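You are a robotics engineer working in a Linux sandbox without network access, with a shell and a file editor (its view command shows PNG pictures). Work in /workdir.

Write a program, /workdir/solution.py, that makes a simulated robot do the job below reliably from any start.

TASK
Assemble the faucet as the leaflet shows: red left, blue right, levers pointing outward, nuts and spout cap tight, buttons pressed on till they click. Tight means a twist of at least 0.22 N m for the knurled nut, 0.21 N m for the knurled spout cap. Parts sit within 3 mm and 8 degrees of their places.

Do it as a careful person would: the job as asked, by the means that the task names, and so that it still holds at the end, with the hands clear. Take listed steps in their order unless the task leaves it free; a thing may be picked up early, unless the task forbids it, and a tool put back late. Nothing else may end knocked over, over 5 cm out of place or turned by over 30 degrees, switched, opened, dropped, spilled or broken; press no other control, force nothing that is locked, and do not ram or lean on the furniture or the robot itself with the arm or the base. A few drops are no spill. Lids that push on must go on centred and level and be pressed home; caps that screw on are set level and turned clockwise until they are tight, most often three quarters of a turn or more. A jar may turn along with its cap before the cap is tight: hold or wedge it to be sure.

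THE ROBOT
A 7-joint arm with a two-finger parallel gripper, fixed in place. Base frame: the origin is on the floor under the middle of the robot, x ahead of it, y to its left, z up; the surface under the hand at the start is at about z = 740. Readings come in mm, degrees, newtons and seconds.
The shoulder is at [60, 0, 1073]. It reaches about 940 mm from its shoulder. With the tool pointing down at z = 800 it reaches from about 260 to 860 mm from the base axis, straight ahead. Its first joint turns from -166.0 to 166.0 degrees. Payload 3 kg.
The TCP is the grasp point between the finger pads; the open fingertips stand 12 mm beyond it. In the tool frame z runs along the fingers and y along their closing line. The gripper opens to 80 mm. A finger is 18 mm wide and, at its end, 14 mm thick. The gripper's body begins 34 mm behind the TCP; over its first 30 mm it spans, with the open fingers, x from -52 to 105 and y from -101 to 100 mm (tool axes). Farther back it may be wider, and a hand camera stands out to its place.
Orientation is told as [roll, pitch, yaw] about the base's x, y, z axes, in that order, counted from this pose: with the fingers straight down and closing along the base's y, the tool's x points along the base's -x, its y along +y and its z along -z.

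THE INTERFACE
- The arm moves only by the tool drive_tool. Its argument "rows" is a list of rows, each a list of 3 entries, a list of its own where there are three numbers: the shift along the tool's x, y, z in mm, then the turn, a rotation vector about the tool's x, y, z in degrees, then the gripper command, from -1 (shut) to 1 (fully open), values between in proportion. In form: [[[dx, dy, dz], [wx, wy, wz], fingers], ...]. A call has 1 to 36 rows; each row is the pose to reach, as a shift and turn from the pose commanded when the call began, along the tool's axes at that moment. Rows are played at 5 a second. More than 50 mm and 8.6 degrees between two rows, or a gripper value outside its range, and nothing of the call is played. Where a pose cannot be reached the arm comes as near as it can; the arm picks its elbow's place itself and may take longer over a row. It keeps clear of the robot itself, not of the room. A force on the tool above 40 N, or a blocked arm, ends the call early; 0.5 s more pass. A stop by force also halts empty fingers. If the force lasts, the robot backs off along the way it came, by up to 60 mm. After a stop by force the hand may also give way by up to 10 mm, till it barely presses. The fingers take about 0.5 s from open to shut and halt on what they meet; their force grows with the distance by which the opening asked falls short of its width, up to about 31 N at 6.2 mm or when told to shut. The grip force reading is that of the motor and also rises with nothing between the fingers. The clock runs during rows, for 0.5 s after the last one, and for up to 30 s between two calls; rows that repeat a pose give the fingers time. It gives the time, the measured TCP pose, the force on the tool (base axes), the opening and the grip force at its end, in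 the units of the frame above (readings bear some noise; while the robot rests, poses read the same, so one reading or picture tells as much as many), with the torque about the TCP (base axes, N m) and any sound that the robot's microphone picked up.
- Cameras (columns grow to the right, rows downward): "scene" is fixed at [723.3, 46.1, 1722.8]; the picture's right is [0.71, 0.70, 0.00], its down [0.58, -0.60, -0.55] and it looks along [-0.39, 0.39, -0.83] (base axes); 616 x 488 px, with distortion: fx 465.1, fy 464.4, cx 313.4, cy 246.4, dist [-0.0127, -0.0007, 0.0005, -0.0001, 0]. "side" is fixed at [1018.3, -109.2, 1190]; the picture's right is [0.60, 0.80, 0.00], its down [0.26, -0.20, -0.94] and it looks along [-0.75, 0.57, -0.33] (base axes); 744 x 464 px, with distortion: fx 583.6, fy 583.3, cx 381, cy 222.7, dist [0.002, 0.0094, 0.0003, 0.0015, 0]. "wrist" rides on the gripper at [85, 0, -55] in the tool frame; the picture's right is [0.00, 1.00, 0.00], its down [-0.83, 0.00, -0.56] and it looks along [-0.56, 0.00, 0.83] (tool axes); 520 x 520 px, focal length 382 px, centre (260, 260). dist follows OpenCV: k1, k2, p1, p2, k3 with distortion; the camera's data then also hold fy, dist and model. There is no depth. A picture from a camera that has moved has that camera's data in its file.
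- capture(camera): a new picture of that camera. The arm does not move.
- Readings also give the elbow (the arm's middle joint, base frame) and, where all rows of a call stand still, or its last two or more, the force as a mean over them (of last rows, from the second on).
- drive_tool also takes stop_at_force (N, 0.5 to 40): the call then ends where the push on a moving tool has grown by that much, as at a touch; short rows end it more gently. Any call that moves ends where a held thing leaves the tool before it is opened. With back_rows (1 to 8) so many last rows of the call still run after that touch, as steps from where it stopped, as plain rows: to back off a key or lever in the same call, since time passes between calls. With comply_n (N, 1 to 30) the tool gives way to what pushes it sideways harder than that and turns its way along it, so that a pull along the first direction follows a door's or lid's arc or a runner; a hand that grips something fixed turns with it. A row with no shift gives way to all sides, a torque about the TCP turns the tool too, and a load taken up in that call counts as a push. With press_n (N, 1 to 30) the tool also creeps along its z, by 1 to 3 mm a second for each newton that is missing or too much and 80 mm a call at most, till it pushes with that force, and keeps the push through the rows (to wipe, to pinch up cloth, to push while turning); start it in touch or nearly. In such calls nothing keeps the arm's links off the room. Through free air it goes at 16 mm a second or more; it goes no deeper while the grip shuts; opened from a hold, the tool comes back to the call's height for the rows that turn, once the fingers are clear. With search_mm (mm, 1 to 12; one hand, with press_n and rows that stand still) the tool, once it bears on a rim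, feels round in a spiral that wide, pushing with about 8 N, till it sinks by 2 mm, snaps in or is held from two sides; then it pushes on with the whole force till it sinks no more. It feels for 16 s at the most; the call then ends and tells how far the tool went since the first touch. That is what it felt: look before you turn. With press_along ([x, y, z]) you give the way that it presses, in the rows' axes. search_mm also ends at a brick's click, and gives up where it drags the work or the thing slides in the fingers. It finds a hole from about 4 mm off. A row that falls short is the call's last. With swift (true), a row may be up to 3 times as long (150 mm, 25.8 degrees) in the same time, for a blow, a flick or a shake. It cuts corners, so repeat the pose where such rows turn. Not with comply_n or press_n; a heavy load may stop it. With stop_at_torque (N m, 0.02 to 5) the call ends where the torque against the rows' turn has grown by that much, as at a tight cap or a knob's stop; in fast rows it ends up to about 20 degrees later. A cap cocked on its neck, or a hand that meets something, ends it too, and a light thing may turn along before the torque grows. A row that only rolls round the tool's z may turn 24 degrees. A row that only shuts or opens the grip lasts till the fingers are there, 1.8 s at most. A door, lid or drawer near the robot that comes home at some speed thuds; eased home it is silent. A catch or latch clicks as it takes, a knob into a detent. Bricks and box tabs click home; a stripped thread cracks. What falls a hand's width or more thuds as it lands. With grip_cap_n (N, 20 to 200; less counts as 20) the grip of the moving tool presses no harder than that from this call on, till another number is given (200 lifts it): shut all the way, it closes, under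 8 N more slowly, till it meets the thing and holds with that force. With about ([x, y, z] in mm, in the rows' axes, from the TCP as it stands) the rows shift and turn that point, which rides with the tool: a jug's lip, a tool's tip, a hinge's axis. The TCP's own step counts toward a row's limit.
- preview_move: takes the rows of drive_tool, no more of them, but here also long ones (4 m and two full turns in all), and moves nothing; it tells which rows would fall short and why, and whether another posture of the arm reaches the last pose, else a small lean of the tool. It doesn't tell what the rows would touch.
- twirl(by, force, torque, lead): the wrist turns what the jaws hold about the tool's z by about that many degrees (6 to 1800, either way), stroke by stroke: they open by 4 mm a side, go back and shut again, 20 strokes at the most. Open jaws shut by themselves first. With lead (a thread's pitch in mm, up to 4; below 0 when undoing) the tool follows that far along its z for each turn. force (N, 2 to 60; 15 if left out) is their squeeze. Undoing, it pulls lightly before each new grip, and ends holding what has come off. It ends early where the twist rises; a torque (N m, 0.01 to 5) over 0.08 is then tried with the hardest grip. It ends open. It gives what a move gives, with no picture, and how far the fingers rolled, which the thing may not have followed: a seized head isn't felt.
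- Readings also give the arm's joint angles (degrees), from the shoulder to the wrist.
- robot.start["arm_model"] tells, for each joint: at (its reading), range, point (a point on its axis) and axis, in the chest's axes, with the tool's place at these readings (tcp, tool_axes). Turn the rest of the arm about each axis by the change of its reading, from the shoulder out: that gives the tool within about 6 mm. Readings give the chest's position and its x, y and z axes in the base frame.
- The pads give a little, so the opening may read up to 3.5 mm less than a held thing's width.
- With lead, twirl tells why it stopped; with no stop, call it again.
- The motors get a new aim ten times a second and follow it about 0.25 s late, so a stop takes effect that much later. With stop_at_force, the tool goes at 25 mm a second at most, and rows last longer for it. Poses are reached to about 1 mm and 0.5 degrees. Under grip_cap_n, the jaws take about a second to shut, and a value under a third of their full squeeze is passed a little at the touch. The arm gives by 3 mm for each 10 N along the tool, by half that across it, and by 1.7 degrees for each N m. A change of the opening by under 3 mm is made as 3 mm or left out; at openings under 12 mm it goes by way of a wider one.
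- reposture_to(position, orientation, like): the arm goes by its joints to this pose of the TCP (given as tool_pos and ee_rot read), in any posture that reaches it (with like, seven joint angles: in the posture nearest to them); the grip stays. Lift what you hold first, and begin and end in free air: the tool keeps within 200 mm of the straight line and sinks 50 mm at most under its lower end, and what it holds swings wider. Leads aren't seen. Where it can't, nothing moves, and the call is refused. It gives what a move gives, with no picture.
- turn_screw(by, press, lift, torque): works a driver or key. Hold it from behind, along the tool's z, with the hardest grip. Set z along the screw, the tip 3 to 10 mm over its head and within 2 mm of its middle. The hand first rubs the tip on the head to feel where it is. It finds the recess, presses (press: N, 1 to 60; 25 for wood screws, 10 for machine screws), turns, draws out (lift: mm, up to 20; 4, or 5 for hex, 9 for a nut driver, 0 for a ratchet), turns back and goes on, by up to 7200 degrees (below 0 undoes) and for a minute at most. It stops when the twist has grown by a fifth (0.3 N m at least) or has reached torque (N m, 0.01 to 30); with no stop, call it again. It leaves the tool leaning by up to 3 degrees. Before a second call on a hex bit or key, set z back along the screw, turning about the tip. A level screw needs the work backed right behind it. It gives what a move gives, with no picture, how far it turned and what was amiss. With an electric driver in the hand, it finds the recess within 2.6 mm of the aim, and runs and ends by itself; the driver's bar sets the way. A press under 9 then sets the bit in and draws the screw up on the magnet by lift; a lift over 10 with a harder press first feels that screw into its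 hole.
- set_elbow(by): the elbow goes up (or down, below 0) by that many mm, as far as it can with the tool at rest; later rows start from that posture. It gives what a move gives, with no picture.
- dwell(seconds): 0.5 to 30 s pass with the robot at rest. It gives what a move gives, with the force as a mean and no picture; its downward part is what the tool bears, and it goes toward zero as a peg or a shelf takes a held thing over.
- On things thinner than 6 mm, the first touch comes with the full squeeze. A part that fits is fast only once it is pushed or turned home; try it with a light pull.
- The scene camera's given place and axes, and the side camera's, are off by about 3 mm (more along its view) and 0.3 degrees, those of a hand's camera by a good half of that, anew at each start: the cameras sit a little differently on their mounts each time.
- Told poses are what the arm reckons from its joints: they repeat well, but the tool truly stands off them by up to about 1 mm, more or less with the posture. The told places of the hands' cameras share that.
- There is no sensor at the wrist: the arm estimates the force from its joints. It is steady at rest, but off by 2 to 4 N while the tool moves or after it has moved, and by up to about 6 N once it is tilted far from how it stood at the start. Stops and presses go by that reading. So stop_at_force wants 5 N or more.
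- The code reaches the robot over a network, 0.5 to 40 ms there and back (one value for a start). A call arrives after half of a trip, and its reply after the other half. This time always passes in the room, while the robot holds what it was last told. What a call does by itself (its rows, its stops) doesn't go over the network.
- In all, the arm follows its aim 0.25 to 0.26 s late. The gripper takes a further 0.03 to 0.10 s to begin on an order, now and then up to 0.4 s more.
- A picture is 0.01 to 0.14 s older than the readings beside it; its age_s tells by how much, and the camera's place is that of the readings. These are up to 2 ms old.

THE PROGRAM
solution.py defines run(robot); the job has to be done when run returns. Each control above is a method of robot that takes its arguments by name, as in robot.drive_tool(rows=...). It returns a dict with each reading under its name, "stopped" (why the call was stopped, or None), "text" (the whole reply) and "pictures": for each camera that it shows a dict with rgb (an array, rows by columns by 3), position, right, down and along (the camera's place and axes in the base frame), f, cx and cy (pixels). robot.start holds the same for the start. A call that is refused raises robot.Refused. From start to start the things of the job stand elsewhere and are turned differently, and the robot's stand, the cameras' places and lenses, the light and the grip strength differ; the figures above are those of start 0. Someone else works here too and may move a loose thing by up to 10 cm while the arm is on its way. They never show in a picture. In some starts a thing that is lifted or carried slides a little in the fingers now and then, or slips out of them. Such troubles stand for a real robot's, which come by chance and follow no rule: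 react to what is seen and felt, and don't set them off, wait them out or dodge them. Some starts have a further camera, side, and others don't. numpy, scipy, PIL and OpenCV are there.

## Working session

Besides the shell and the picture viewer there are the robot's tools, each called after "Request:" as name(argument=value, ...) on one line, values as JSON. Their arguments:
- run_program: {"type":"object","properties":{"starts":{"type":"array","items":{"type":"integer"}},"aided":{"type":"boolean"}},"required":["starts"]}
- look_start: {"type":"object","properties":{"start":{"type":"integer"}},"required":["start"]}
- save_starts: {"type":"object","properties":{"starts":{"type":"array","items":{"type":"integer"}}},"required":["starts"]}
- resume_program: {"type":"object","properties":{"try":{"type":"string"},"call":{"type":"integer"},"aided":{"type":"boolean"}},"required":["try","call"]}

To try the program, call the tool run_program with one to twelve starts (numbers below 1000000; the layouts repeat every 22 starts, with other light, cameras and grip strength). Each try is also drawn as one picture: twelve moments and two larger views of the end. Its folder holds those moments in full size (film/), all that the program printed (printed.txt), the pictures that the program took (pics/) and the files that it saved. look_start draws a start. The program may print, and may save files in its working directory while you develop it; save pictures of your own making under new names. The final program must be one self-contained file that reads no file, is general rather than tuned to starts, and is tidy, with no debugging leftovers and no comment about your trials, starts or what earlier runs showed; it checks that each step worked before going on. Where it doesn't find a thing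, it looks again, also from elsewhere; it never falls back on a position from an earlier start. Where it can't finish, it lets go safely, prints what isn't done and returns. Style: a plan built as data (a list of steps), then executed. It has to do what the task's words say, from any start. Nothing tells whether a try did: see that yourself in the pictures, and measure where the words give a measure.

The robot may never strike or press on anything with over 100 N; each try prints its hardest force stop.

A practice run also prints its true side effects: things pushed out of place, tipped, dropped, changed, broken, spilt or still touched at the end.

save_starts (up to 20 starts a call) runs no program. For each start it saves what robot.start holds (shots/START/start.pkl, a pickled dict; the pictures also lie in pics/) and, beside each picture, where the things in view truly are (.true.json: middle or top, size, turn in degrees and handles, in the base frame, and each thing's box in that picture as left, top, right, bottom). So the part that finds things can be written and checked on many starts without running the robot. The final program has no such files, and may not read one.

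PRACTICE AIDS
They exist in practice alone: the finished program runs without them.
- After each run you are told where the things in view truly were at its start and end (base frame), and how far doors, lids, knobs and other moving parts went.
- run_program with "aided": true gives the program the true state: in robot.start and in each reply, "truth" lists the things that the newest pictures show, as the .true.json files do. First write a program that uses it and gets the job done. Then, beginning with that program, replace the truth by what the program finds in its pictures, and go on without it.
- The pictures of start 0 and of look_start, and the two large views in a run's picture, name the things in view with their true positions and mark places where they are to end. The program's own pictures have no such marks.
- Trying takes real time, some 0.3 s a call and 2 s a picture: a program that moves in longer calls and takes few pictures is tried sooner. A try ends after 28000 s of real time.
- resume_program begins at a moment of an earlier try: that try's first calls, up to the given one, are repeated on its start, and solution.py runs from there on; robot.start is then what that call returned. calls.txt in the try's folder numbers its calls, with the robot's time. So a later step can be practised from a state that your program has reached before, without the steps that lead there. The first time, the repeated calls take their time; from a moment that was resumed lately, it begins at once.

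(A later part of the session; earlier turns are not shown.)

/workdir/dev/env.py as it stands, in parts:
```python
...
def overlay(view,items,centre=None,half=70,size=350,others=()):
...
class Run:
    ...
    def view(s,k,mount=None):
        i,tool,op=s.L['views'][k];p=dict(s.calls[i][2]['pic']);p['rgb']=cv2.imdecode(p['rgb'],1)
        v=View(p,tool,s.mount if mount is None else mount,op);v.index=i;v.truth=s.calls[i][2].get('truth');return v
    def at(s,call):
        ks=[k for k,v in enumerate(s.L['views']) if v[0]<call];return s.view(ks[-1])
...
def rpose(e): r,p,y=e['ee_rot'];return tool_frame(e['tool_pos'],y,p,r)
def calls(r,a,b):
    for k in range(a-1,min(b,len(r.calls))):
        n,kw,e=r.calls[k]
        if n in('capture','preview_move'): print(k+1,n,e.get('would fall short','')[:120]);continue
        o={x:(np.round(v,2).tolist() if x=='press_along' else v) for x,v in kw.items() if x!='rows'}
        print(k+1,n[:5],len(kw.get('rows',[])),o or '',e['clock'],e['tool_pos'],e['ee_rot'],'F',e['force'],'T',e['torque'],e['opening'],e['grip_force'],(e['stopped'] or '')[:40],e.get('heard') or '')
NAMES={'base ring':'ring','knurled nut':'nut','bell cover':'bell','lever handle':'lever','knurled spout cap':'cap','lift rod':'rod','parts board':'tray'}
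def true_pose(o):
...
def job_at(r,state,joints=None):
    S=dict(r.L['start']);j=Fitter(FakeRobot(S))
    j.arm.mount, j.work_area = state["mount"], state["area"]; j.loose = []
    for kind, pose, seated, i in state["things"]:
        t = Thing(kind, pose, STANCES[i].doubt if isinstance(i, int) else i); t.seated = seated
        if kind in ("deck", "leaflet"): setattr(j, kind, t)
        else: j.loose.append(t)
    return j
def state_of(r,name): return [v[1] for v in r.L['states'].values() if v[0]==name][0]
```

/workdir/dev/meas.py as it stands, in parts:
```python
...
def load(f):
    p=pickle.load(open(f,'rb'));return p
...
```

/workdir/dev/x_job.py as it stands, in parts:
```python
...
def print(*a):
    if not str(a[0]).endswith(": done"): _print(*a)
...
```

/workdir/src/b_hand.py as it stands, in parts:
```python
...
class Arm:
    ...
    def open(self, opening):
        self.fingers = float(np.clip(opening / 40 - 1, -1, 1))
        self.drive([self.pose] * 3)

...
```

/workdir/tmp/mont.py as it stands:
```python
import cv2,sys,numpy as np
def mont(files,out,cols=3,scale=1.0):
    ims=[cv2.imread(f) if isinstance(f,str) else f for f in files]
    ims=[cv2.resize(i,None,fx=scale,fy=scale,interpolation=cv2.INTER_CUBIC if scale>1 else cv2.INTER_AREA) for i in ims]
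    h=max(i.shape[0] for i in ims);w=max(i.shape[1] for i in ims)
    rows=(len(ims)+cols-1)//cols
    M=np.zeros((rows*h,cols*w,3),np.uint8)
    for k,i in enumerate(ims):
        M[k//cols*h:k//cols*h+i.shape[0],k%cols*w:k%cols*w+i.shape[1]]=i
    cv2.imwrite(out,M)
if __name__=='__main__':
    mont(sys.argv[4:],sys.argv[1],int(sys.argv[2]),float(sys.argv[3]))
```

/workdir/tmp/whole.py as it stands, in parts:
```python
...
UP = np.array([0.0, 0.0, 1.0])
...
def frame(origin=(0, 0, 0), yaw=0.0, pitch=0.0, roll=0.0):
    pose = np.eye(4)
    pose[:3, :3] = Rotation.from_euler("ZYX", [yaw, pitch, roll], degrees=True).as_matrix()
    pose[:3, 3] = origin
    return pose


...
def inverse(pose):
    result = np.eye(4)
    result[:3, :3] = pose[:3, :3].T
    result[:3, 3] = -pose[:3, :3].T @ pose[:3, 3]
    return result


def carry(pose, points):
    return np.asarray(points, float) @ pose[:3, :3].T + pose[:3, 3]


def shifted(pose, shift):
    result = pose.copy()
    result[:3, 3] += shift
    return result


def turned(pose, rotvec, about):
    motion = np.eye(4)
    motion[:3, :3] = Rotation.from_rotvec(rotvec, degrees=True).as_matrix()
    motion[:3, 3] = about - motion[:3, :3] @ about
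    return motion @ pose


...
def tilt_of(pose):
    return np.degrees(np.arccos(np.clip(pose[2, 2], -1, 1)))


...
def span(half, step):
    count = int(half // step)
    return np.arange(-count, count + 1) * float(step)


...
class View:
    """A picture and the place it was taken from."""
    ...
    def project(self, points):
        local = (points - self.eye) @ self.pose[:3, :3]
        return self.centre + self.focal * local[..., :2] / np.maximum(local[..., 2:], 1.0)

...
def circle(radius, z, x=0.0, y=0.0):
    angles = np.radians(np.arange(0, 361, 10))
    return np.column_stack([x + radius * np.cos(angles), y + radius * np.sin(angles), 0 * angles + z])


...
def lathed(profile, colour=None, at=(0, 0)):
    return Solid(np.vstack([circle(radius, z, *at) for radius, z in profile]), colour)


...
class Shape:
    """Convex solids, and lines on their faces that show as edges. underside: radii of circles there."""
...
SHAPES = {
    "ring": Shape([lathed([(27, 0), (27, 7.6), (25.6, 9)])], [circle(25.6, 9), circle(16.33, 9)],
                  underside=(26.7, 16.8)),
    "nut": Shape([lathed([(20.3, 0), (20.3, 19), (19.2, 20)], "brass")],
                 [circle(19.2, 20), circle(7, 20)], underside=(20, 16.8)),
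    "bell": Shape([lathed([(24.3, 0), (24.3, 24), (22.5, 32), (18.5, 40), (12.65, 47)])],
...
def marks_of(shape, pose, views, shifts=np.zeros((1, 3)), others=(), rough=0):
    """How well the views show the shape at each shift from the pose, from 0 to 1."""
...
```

```bash
cd /workdir/dev; head -40 ../runs/025_start70/printed.txt | cut -c1-200; cat > q.py <<'EOF'
from env import *
r=Run('025_start70')
first=[k for k,v in r.L['states'].items() if v[0]=='lift rod'][0];print(first)
ks=[k for k,v in enumerate(r.L['views']) if first<v[0]<1125]
ims=[];out=[]
for k in ks:
    v=r.view(k);tr=[o for o in v.truth if o['name']=='lift rod']
    out.append((v.index,dict(v.picture,rgb=cv2.imencode('.png',v.rgb)[1]),v.tool,v.opening,tr[0] if tr else None))
    if not tr: continue
    c=np.array(tr[0]['centre']);print(v.index,c,tr[0]['tilt'],tr[0]['yaw'],end='; ')
    im=overlay(v,[],c,110,200);cv2.putText(im,f"{v.index} {tr[0]['tilt']}",(5,20),0,0.6,(0,255,0),2);ims.append(im)
pickle.dump(dict(views=out,state=state_of(r,'lift rod'),start=r.L['start'],marks=[m for m in r.L['marks'] if m[1]>first],calls=[(a,kw,{k:v for k,v in e.items() if k not in('pic',)}) for a,kw,e in r.calls]),open('/workdir/tmp/rod70.pkl','wb'))
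mont(ims[:48],'/workdir/tmp/m.png',8)
EOF
OMP_NUM_THREADS=1 python3 q.py
```

```text
[105]   in hand ring [-0.2 -0.1 -1.1] [-0.1  0.   0. ]
[342]   wound 1105 [0.23, 0.32]
[443]   wound 1115 [0.32, 0.51]
[528]   in hand lever [-0.6  0.   2. ] [ 0. -0. -0.]
   [553] drive: stopped in row 9: the held thing left the tool; the commande heard=None pos=[386.8, 601.3, 855.8] op=0.0
right lever: the arm was stopped on its way: stopped in row 9: the held thing left the tool; the commanded pose is now the measured one
[575]   saw lever 0.33 [-0.5 -2.2  0.4]
[575]   hunted lever [ 75. -17. -89.] tilt 89.0
[626]   saw lever 0.57 [ 1.1  0.8 -2.7]
[626]   hunted lever [9. 5. 3.] tilt 86.0
[652]   in hand lever [-1.6 -0.   1.1] [ 0.  6. -0.]
   [710] drive: stopped in row 8: it sank and bears again, or is held from t heard=snap pos=[412.1, 486.7, 902.5] op=17.7
[793]   saw cap 0.0 [0. 0. 0.]
[809]   hunted cap [-38. -34.  -0.] tilt 0.0
lift rod: the rod sticks 67 mm above its seat
[910]   saw rod 0.0 [0. 0. 0.]
[918]   hunted rod [ -98. -114.  -40.] tilt 90.0
lift rod: there is no way to take the rod
lift rod: there is no way to take the rod
[944]   saw rod 0.55 [ 1.6  0.  -3.6]
lift rod: there is no way to take the rod
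[993]   saw rod 0.59 [-2.4  0.8  2.5]
[993]   hunted rod [-1.  2. -6.] tilt 85.0
[1041]   saw rod 0.38 [-11.5   0.5  -0.5]
[1041]   saw rod 0.14 [0. 0. 0.]
[1041]   hunted rod [ 3.  1. -7.] tilt 84.0
[1049]   saw rod 0.61 [-0.2 -0.8 -3.1]
[1064]   in hand rod [-1.3 -0.   0.6] [0.  5.9 0. ]
lift rod: the rod is not on its seat
[1119]   saw rod 0.38 [ 5.7 -5.1 -0.6]
[1119]   saw rod 0.18 [0. 0. 0.]
[1176]   saw rod 0.0 [0. 0. 0.]
[1176]   saw rod 0.0 [0. 0. 0.]
[1176]   saw rod 0.0 [0. 0. 0.]
[1226]   saw rod 0.0 [0. 0. 0.]
[1226]   saw rod 0.0 [0. 0. 0.]
[1234]   saw rod 0.01 [0. 0. 0.]
lift rod: the rod was not found
[1269]   saw rod 0.06 [0. 0. 0.]
[1277]   saw rod 0.03 [0. 0. 0.]
851
854 [643. 184. 790.] 2 -41.0; 858 [643. 184. 790.] 2 -41.0; 863 [643. 184. 790.] 2 -41.0; 872 [509. 439. 922.] 2 -96.0; 881 [641. 187. 846.] 7 -139.0; 893 [553.  29. 745.] 86 14.0; 897 [553.  29. 745.] 86 14.0; 901 [553.  29. 745.] 86 14.0; 905 [553.  29. 745.] 86 14.0; 909 [553.  29. 745.] 86 14.0; 913 [553.  29. 745.] 86 14.0; 917 [553.  29. 745.] 86 14.0; 921 [553.  29. 745.] 86 14.0; 925 [553.  29. 745.] 86 14.0; 930 [553.  29. 745.] 86 14.0; 934 [553.  29. 745.] 86 14.0; 939 [553.  29. 745.] 86 14.0; 943 [553.  29. 745.] 86 14.0; 948 [553.  29. 745.] 86 14.0; 952 [553.  29. 745.] 86 14.0; 957 [553.  29. 745.] 86 14.0; 967 [219. 537. 767.] 89 4.0; 976 [222. 539. 745.] 86 4.0; 980 [222. 539. 745.] 86 4.0; 984 [222. 539. 745.] 86 4.0; 988 [222. 539. 745.] 86 4.0; 992 [222. 539. 745.] 86 4.0; 996 [222. 539. 745.] 86 4.0; 1000 [222. 539. 745.] 86 4.0; 1005 [222. 539. 745.] 86 4.0; 1014 [150. 608. 763.] 89 -1.0; 1024 [151. 609. 745.] 86 1.0; 1028 [151. 609. 745.] 86 1.0; 1032 [151. 609. 745.] 86 1.0; 1036 [151. 609. 745.] 86 1.0; 1040 [151. 609. 745.] 86 1.0; 1044 [151. 609. 745.] 86 1.0; 1048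 [151. 609. 745.] 86 1.0; 1053 [151. 609. 745.] 86 1.0; 1063 [511. 438. 924.] 3 -97.0; 1075 [525. 444. 839.] 21 -103.0; 1079 [525. 444. 839.] 21 -103.0; 1084 [525. 444. 839.] 21 -103.0; 1089 [525. 444. 839.] 21 -103.0; 1093 [525. 444. 839.] 21 -103.0; 1098 [525. 444. 839.] 21 -103.0; 1102 [525. 444. 839.] 21 -103.0; 1106 [525. 444. 839.] 21 -103.0; 1110 [525. 444. 839.] 21 -103.0; 1114 [525. 444. 839.] 21 -103.0; 1118 [525. 444. 839.] 21 -103.0; 1122 [525. 444. 839.] 21 -103.0; 
```

View /workdir/tmp/m.png

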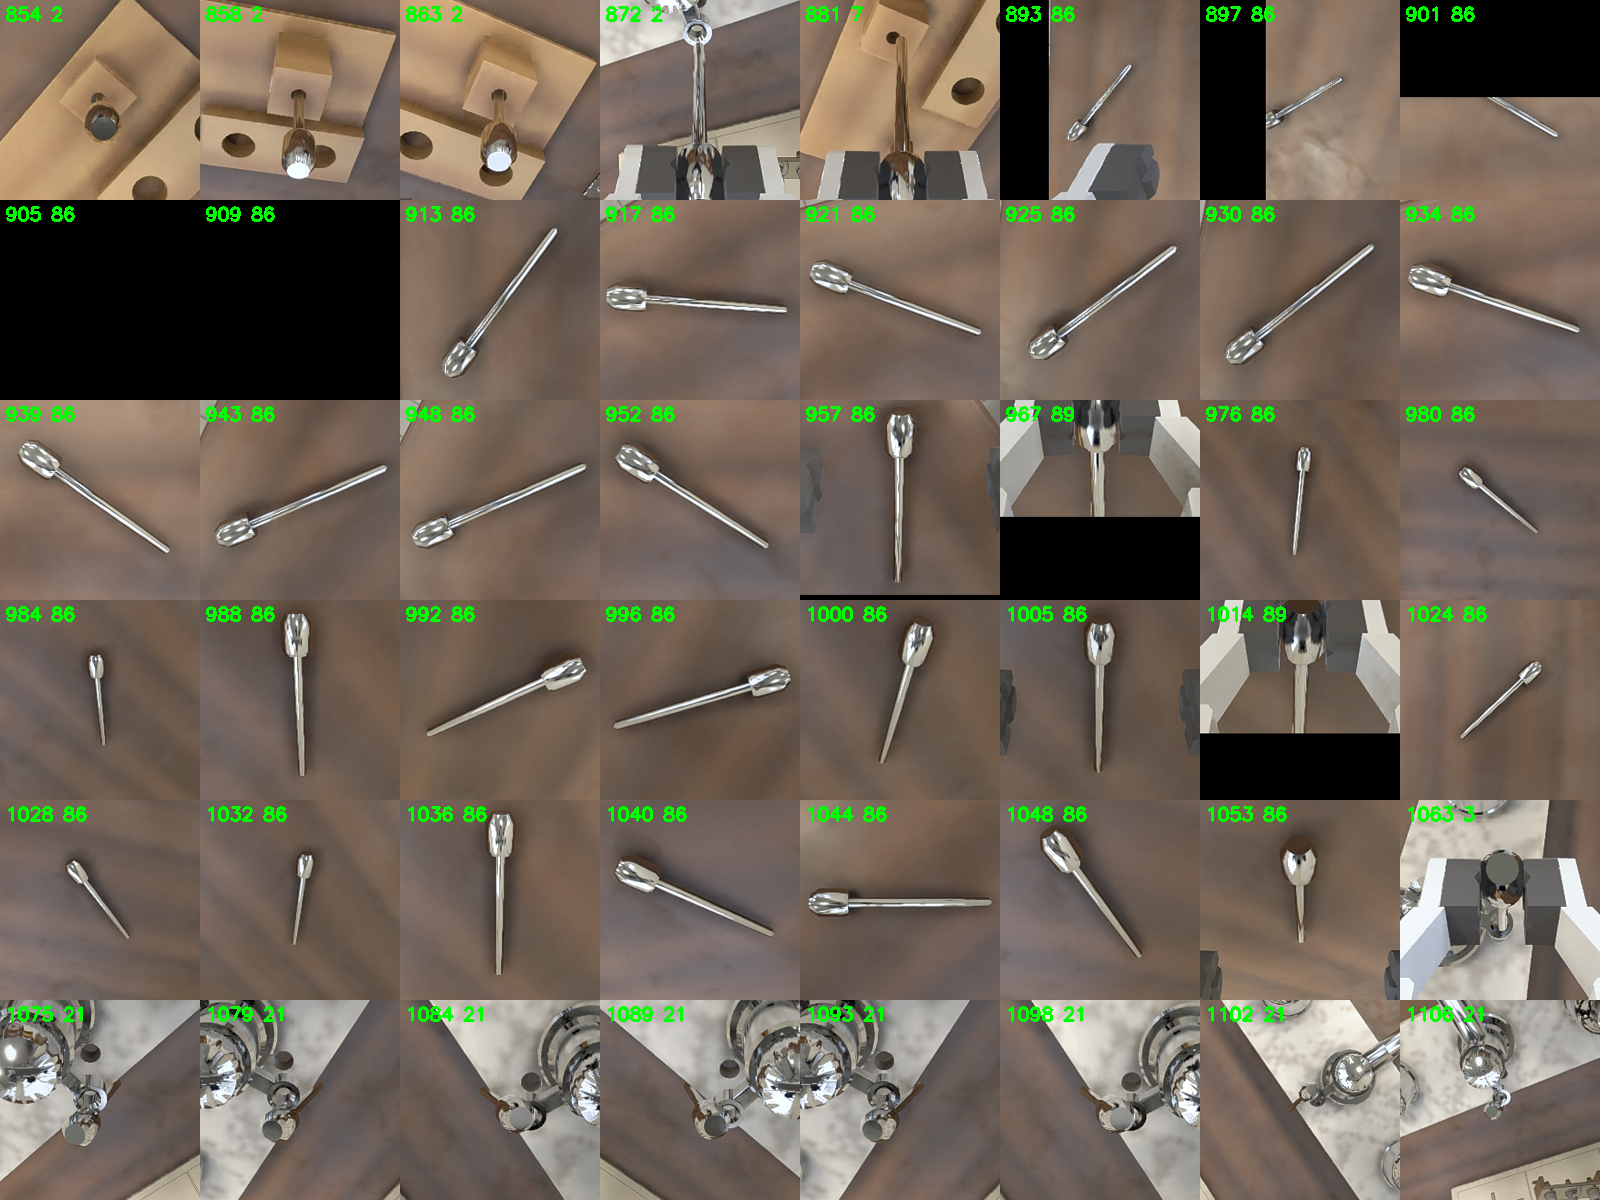

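```bash
cd /workdir/dev; cat > q.py <<'EOF'
from env import *
P=pickle.load(open('/workdir/tmp/rod70.pkl','rb'))
class R: calls=P['calls'];L=P
calls(R,864,890)
calls(R,1060,1072)
j=job_at(R,P['state']);print(carry(j.deck.pose,[0,35,0]))
for m in P['marks']:
    if m[0]=='recognise' and m[1]<870: print(m[1],m[4][:3,2:].T,m[5])
    if m[0]=='grasp': 
        print(m[1],[(rpose(P['calls'][m[1]-2][2])@inverse(g))[:3,2:].T for g in m[3:5]])
V={i:(View(dict(p,rgb=cv2.imdecode(p['rgb'],1)),tool,P['state']['mount'],op),o) for i,p,tool,op,o in P['views']}
print(V[872][1])
ims=[]
for i in (872,881,1063):
    v=V[i][0];m=[m for m in P['marks'] if m[0]=='grasp' and m[1]==i+1][0];pose=v.tool@inverse(m[4])
    ims+=[overlay(v,x,carry(pose,[0,0,30]),130,400) for x in ([],[(SHAPES['rod'],pose)])]
mont(ims[::2]+ims[1::2],'/workdir/tmp/m.png',3)
EOF
OMP_NUM_THREADS=1 python3 q.py | cut -c1-230
```

```text
864 capture 
865 drive 2  1511.2 [643.9, 185.5, 852.2] [-0.1, 4.7, 73.0] F [0.3, -0.8, -0.2] T [0.02, 0.02, 0.08] 26.1 0.1  
866 drive 8 {'stop_at_force': 8} 1513.3 [644.3, 185.4, 829.5] [-0.1, 4.7, 73.0] F [0.7, -0.5, 0.1] T [-0.1, 0.16, 0.35] 26.1 0.0  
867 drive 3  1514.7 [644.3, 185.4, 829.6] [-0.1, 4.7, 73.0] F [0.6, -0.4, 0.2] T [-0.1, 0.16, 0.33] 12.8 37.8  
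868 drive 4  1516.0 [644.3, 184.7, 854.8] [-0.1, 4.7, 73.0] F [0.4, -0.5, -1.0] T [-0.15, 0.13, 0.05] 12.8 37.6  
869 drive 1  1516.8 [644.1, 184.8, 879.3] [-0.1, 4.7, 73.0] F [0.3, -0.4, 0.4] T [-0.05, -0.06, -0.03] 12.8 38.2  
870 preview_move 
871 drive 16  1520.6 [511.2, 439.7, 961.5] [0.0, 4.7, 25.0] F [0.5, -1.3, 0.0] T [0.21, -0.11, 0.12] 13.0 38.2  
872 dwell 0 {'seconds': 0.5} 1521.6 [511.1, 439.5, 961.3] [0.0, 4.7, 25.1] F [0.4, -1.2, -0.2] T [0.21, -0.08, 0.07] 13.0 37.7  
873 capture 
874 drive 2  1522.6 [509.9, 439.0, 952.2] [0.1, 5.2, 24.6] F [0.1, -1.7, -0.7] T [0.02, 0.03, 0.13] 13.0 38.1  
875 drive 22 {'stop_at_force': 7} 1524.2 [510.0, 439.7, 944.4] [0.2, 5.2, 24.6] F [0.2, -0.1, 0.8] T [0.11, 0.01, -0.01] 13.0 38.0 stopped in row 5: the force on the tool  
876 drive 8 {'press_n': 8, 'press_along': [-0.09, -0.0, 1.0], 'search_mm': 4} 1541.3 [512.8, 437.0, 941.5] [0.1, 4.8, 24.5] F [0.5, 1.7, 7.7] T [0.17, 0.13, 0.06] 13.0 37.8  
877 drive 22 {'stop_at_force': 7} 1542.5 [512.9, 436.2, 940.9] [0.1, 4.8, 24.5] F [0.4, -2.1, 0.1] T [0.12, 0.11, -0.1] 13.0 37.8 stopped in row 3: the force on the tool  
878 drive 1  1543.4 [512.2, 436.4, 966.3] [-0.2, 5.3, 24.5] F [-0.6, -1.1, -0.2] T [0.09, -0.06, 0.07] 13.0 37.6  
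879 preview_move 
880 drive 16  1549.0 [646.0, 185.9, 885.0] [0.5, 4.4, -16.5] F [-0.6, 0.0, -0.1] T [-0.02, -0.11, -0.07] 13.0 37.9  
881 dwell 0 {'seconds': 0.5} 1550.0 [645.8, 185.7, 884.5] [0.4, 4.4, -16.5] F [-0.1, 0.3, -0.5] T [-0.15, -0.07, 0.04] 13.0 37.8  
882 capture 
883 drive 2  1551.0 [644.1, 185.5, 874.3] [0.2, 4.9, -17.1] F [-0.5, 0.8, 0.1] T [-0.36, -0.02, 0.04] 13.0 38.1  
884 drive 2  1552.0 [644.1, 185.5, 875.4] [0.2, 4.9, -17.1] F [0.1, 0.9, -0.3] T [-0.29, 0.02, 0.01] 13.0 37.8  
885 drive 2  1552.9 [644.7, 185.5, 875.1] [0.4, 4.4, -17.0] F [-0.1, 0.6, -0.3] T [-0.21, 0.0, 0.1] 13.0 38.1  
886 drive 16 {'stop_at_force': 7} 1554.2 [645.0, 185.4, 867.9] [0.4, 4.4, -17.1] F [-0.9, -0.3, 0.9] T [-0.03, -0.05, 0.17] 13.0 38.0 stopped in row 4: the force on the tool  
887 drive 3  1555.6 [645.0, 185.4, 867.9] [0.4, 4.4, -17.1] F [-1.0, -0.1, 0.6] T [-0.01, -0.06, 0.17] 22.0 0.0  
888 drive 3  1556.7 [644.6, 185.3, 907.3] [0.4, 4.4, -17.0] F [0.6, 0.1, 0.3] T [-0.11, -0.08, -0.03] 22.0 0.0  
889 drive 2  1557.6 [644.3, 184.6, 947.7] [0.4, 4.4, -17.1] F [0.9, -0.6, -0.3] T [-0.05, 0.08, 0.08] 22.0 0.0  
890 preview_move 
1060 preview_move 
1061 drive 22  1810.7 [403.8, 446.4, 976.0] [0.0, 18.1, -3.2] F [-1.1, -0.6, 0.2] T [0.19, -0.19, 0.15] 12.2 37.7  
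1062 drive 13  1813.8 [518.5, 433.3, 963.9] [1.1, 64.8, -33.9] F [-0.2, 0.5, 1.5] T [-0.12, 0.08, 0.26] 12.2 38.4  
1063 dwell 0 {'seconds': 0.5} 1814.9 [518.2, 433.3, 963.5] [1.0, 64.8, -34.1] F [-0.5, 0.4, 1.3] T [-0.14, 0.01, 0.22] 12.2 37.9  
1064 capture 
1065 drive 2  1815.9 [518.3, 433.6, 955.1] [-0.3, 59.0, -35.2] F [1.5, 0.5, 1.5] T [-0.06, -0.03, 0.17] 12.2 39.0  
1066 drive 2  1816.8 [517.1, 433.4, 954.2] [0.3, 58.6, -34.7] F [1.4, -0.3, 1.0] T [-0.06, 0.02, 0.36] 12.2 37.5  
1067 drive 2  1817.7 [517.2, 434.6, 955.2] [0.3, 58.6, -34.7] F [1.1, -0.8, 0.6] T [-0.05, 0.0, 0.27] 12.2 38.5  
1068 drive 2  1818.6 [518.1, 433.7, 955.0] [-1.0, 58.7, -35.8] F [0.7, -0.2, 0.8] T [-0.1, -0.05, 0.25] 12.2 37.8  
1069 drive 19 {'stop_at_force': 7} 1822.9 [519.3, 432.7, 900.6] [0.1, 58.6, -34.9] F [2.2, -0.7, 3.1] T [-0.3, -0.07, 0.26] 12.2 38.1  
1070 drive 3  1824.3 [518.1, 433.7, 900.6] [0.1, 58.6, -34.9] F [0.4, 0.3, 1.1] T [-0.21, 0.08, 0.24] 22.3 0.0  
1071 drive 3  1825.4 [517.8, 433.1, 940.5] [0.1, 58.6, -35.0] F [0.4, -0.3, 0.0] T [-0.22, 0.12, 0.07] 22.3 0.1  
1072 preview_move 
[510.06 439.06 812.32]
859 [[ -0.01   0.     1.  ]
 [644.89 185.08 746.92]] 0.56047907483752
864 [[  0.01  -0.01   1.  ]
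 [643.74 186.57 746.43]] 0.6181915200571239
873 [array([[ -0.  ,  -0.  ,   1.  ],
       [511.39, 439.63, 878.76]]), array([[ -0.  ,  -0.  ,   1.  ],
       [511.39, 439.63, 878.76]])]
882 [array([[ -0.01,  -0.  ,   1.  ],
       [646.68, 186.04, 801.96]]), array([[ -0.01,  -0.  ,   1.  ],
       [646.68, 186.04, 801.96]])]
968 [array([[  0.01,  -1.  ,  -0.  ],
       [219.55, 581.62, 764.23]]), array([[  0.01,  -1.  ,  -0.  ],
       [219.55, 581.62, 764.23]])]
1015 [array([[  0.  ,  -1.  ,  -0.  ],
       [149.14, 652.65, 764.37]]), array([[  0.  ,  -1.  ,  -0.  ],
       [149.14, 652.65, 764.37]])]
1064 [array([[ -0.  ,  -0.01,   1.  ],
       [510.61, 439.38, 879.24]]), array([[  0.08,  -0.07,   0.99],
       [503.5 , 444.34, 879.32]])]
{'name': 'lift rod', 'centre': [509.0, 439.0, 922.0], 'size': [14.0, 14.0, 88.0], 'yaw': -96.0, 'tilt': 2, 'foot_top_z': [878.0, 966.0]}
```

View /workdir/tmp/m.png

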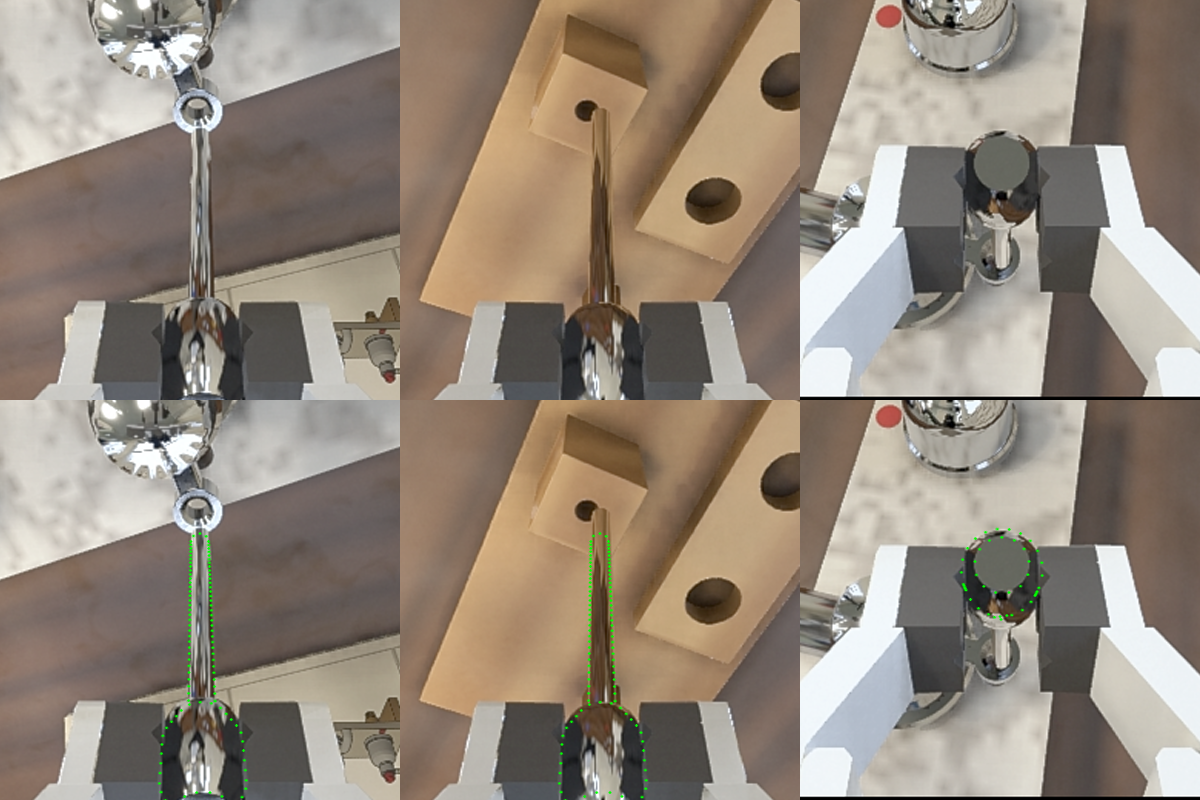

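```bash
cd /workdir/dev; cat > q.py <<'EOF'
from env import *
out=[]
for d in sorted(glob.glob('/workdir/runs/01[78]_start*')+glob.glob('/workdir/runs/02[1-9]_start*')):
    try: r=Run(d.split('/')[-1])
    except Exception: continue
    for m in r.L['marks']:
        if m[0]=='grasp' and m[2]=='rod':
            v=r.at(m[1]);tr=[o for o in v.truth or [] if o['name']=='lift rod']
            out.append((d.split('/')[-1],m[1],dict(v.picture,rgb=cv2.imencode('.png',v.rgb)[1]),v.tool,r.mount,v.opening,m[3],tr[0] if tr else None))
    del r
pickle.dump(out,open('/workdir/tmp/rods.pkl','wb'));print(len(out))
EOF
OMP_NUM_THREADS=1 python3 q.py; cat > t_tip.py <<'EOF'
from env import *
END=Shape([lathed([(2.5,0),(2.5,7)])])
ims=[]
for name,c,p,tool,mount,op,grasp,o in pickle.load(open('/workdir/tmp/rods.pkl','rb')):
    v=View(dict(p,rgb=cv2.imdecode(p['rgb'],1)),tool,mount,op);taken=tool@inverse(grasp)
    if tilt_of(taken)>30: continue
    side=np.outer(span(1.0,0.25),tool[:3,1])
    A=span(9,0.25);P=[turned(taken,a*tool[:3,1],tool[:3,3]) for a in A]
    M=np.array([marks_of(END,q,[v],side)-marks_of(END,q@frame(-9*UP),[v],side) for q in P])
    k,s=np.unravel_index(M.argmax(),M.shape);pose=shifted(P[k],side[s])
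    far=M[abs(A-A[k])>1.5].max()
    print(name,c,A[k],M.max().round(2),far.round(2),'tilt',o['tilt'],'err',(carry(pose,[0,0,44])-o['centre']).round(1))
    im=overlay(v,[],taken[:3,3],45,200)
    for q,col in((taken,(0,0,255)),(pose,(0,255,0))):
        for u in v.project(carry(q,circle(2.5,0)[::3])): cv2.circle(im,tuple(np.round(((u-v.project(taken[:3,3]))*200/90+100)*16).astype(int).tolist()),12,col,-1,cv2.LINE_AA,4)
    cv2.putText(im,f"{name[-2:]} {A[k]}",(5,20),0,0.6,(0,255,0),2);ims.append(im)
mont(ims,'/workdir/tmp/m.png',7)
EOF
OMP_NUM_THREADS=1 python3 t_tip.py
```

```text
19
017_start11 691 0.25 0.58 0.4 tilt 1 err [ 0.5 -0.6  0.1]
018_start20 802 0.25 0.65 0.46 tilt 1 err [-0.2  0.3  1. ]
021_start23 726 -9.0 0.3 0.28 tilt 1 err [-7.  -3.3 -0. ]
021_start25 812 0.0 0.63 0.44 tilt 1 err [-1.1  0.6  0. ]
021_start28 739 0.25 0.61 0.44 tilt 1 err [ 0.6 -0.1  0.5]
021_start29 705 0.0 0.6 0.37 tilt 1 err [ 0.3 -0.1  0.5]
023_start31 840 0.25 0.56 0.45 tilt 1 err [-0.5  0.3  0.6]
023_start38 857 -0.5 0.62 0.27 tilt 1 err [ 0.3 -0.9 -0.4]
025_start66 766 0.25 0.62 0.49 tilt 0 err [0.3 0.2 1.2]
025_start68 734 0.25 0.63 0.41 tilt 1 err [ 0.7 -0.5 -0.4]
025_start70 873 1.0 0.55 0.41 tilt 2 err [1.5 0.5 0.8]
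025_start70 882 5.75 0.52 0.26 tilt 7 err [1.5 0.2 0.1]
025_start70 1064 -3.25 0.4 0.35 tilt 3 err [ 2.   0.6 -1.2]
025_start71 740 -0.75 0.41 0.32 tilt 0 err [-1.2 -0.5 -0.2]
025_start74 750 0.0 0.64 0.39 tilt 1 err [0.6 0.7 1.2]
025_start76 793 1.25 0.4 0.37 tilt 2 err [ 0.7 -0.5 -0.6]
025_start78 768 0.0 0.65 0.35 tilt 0 err [-0.3 -0.3  0.1]
```

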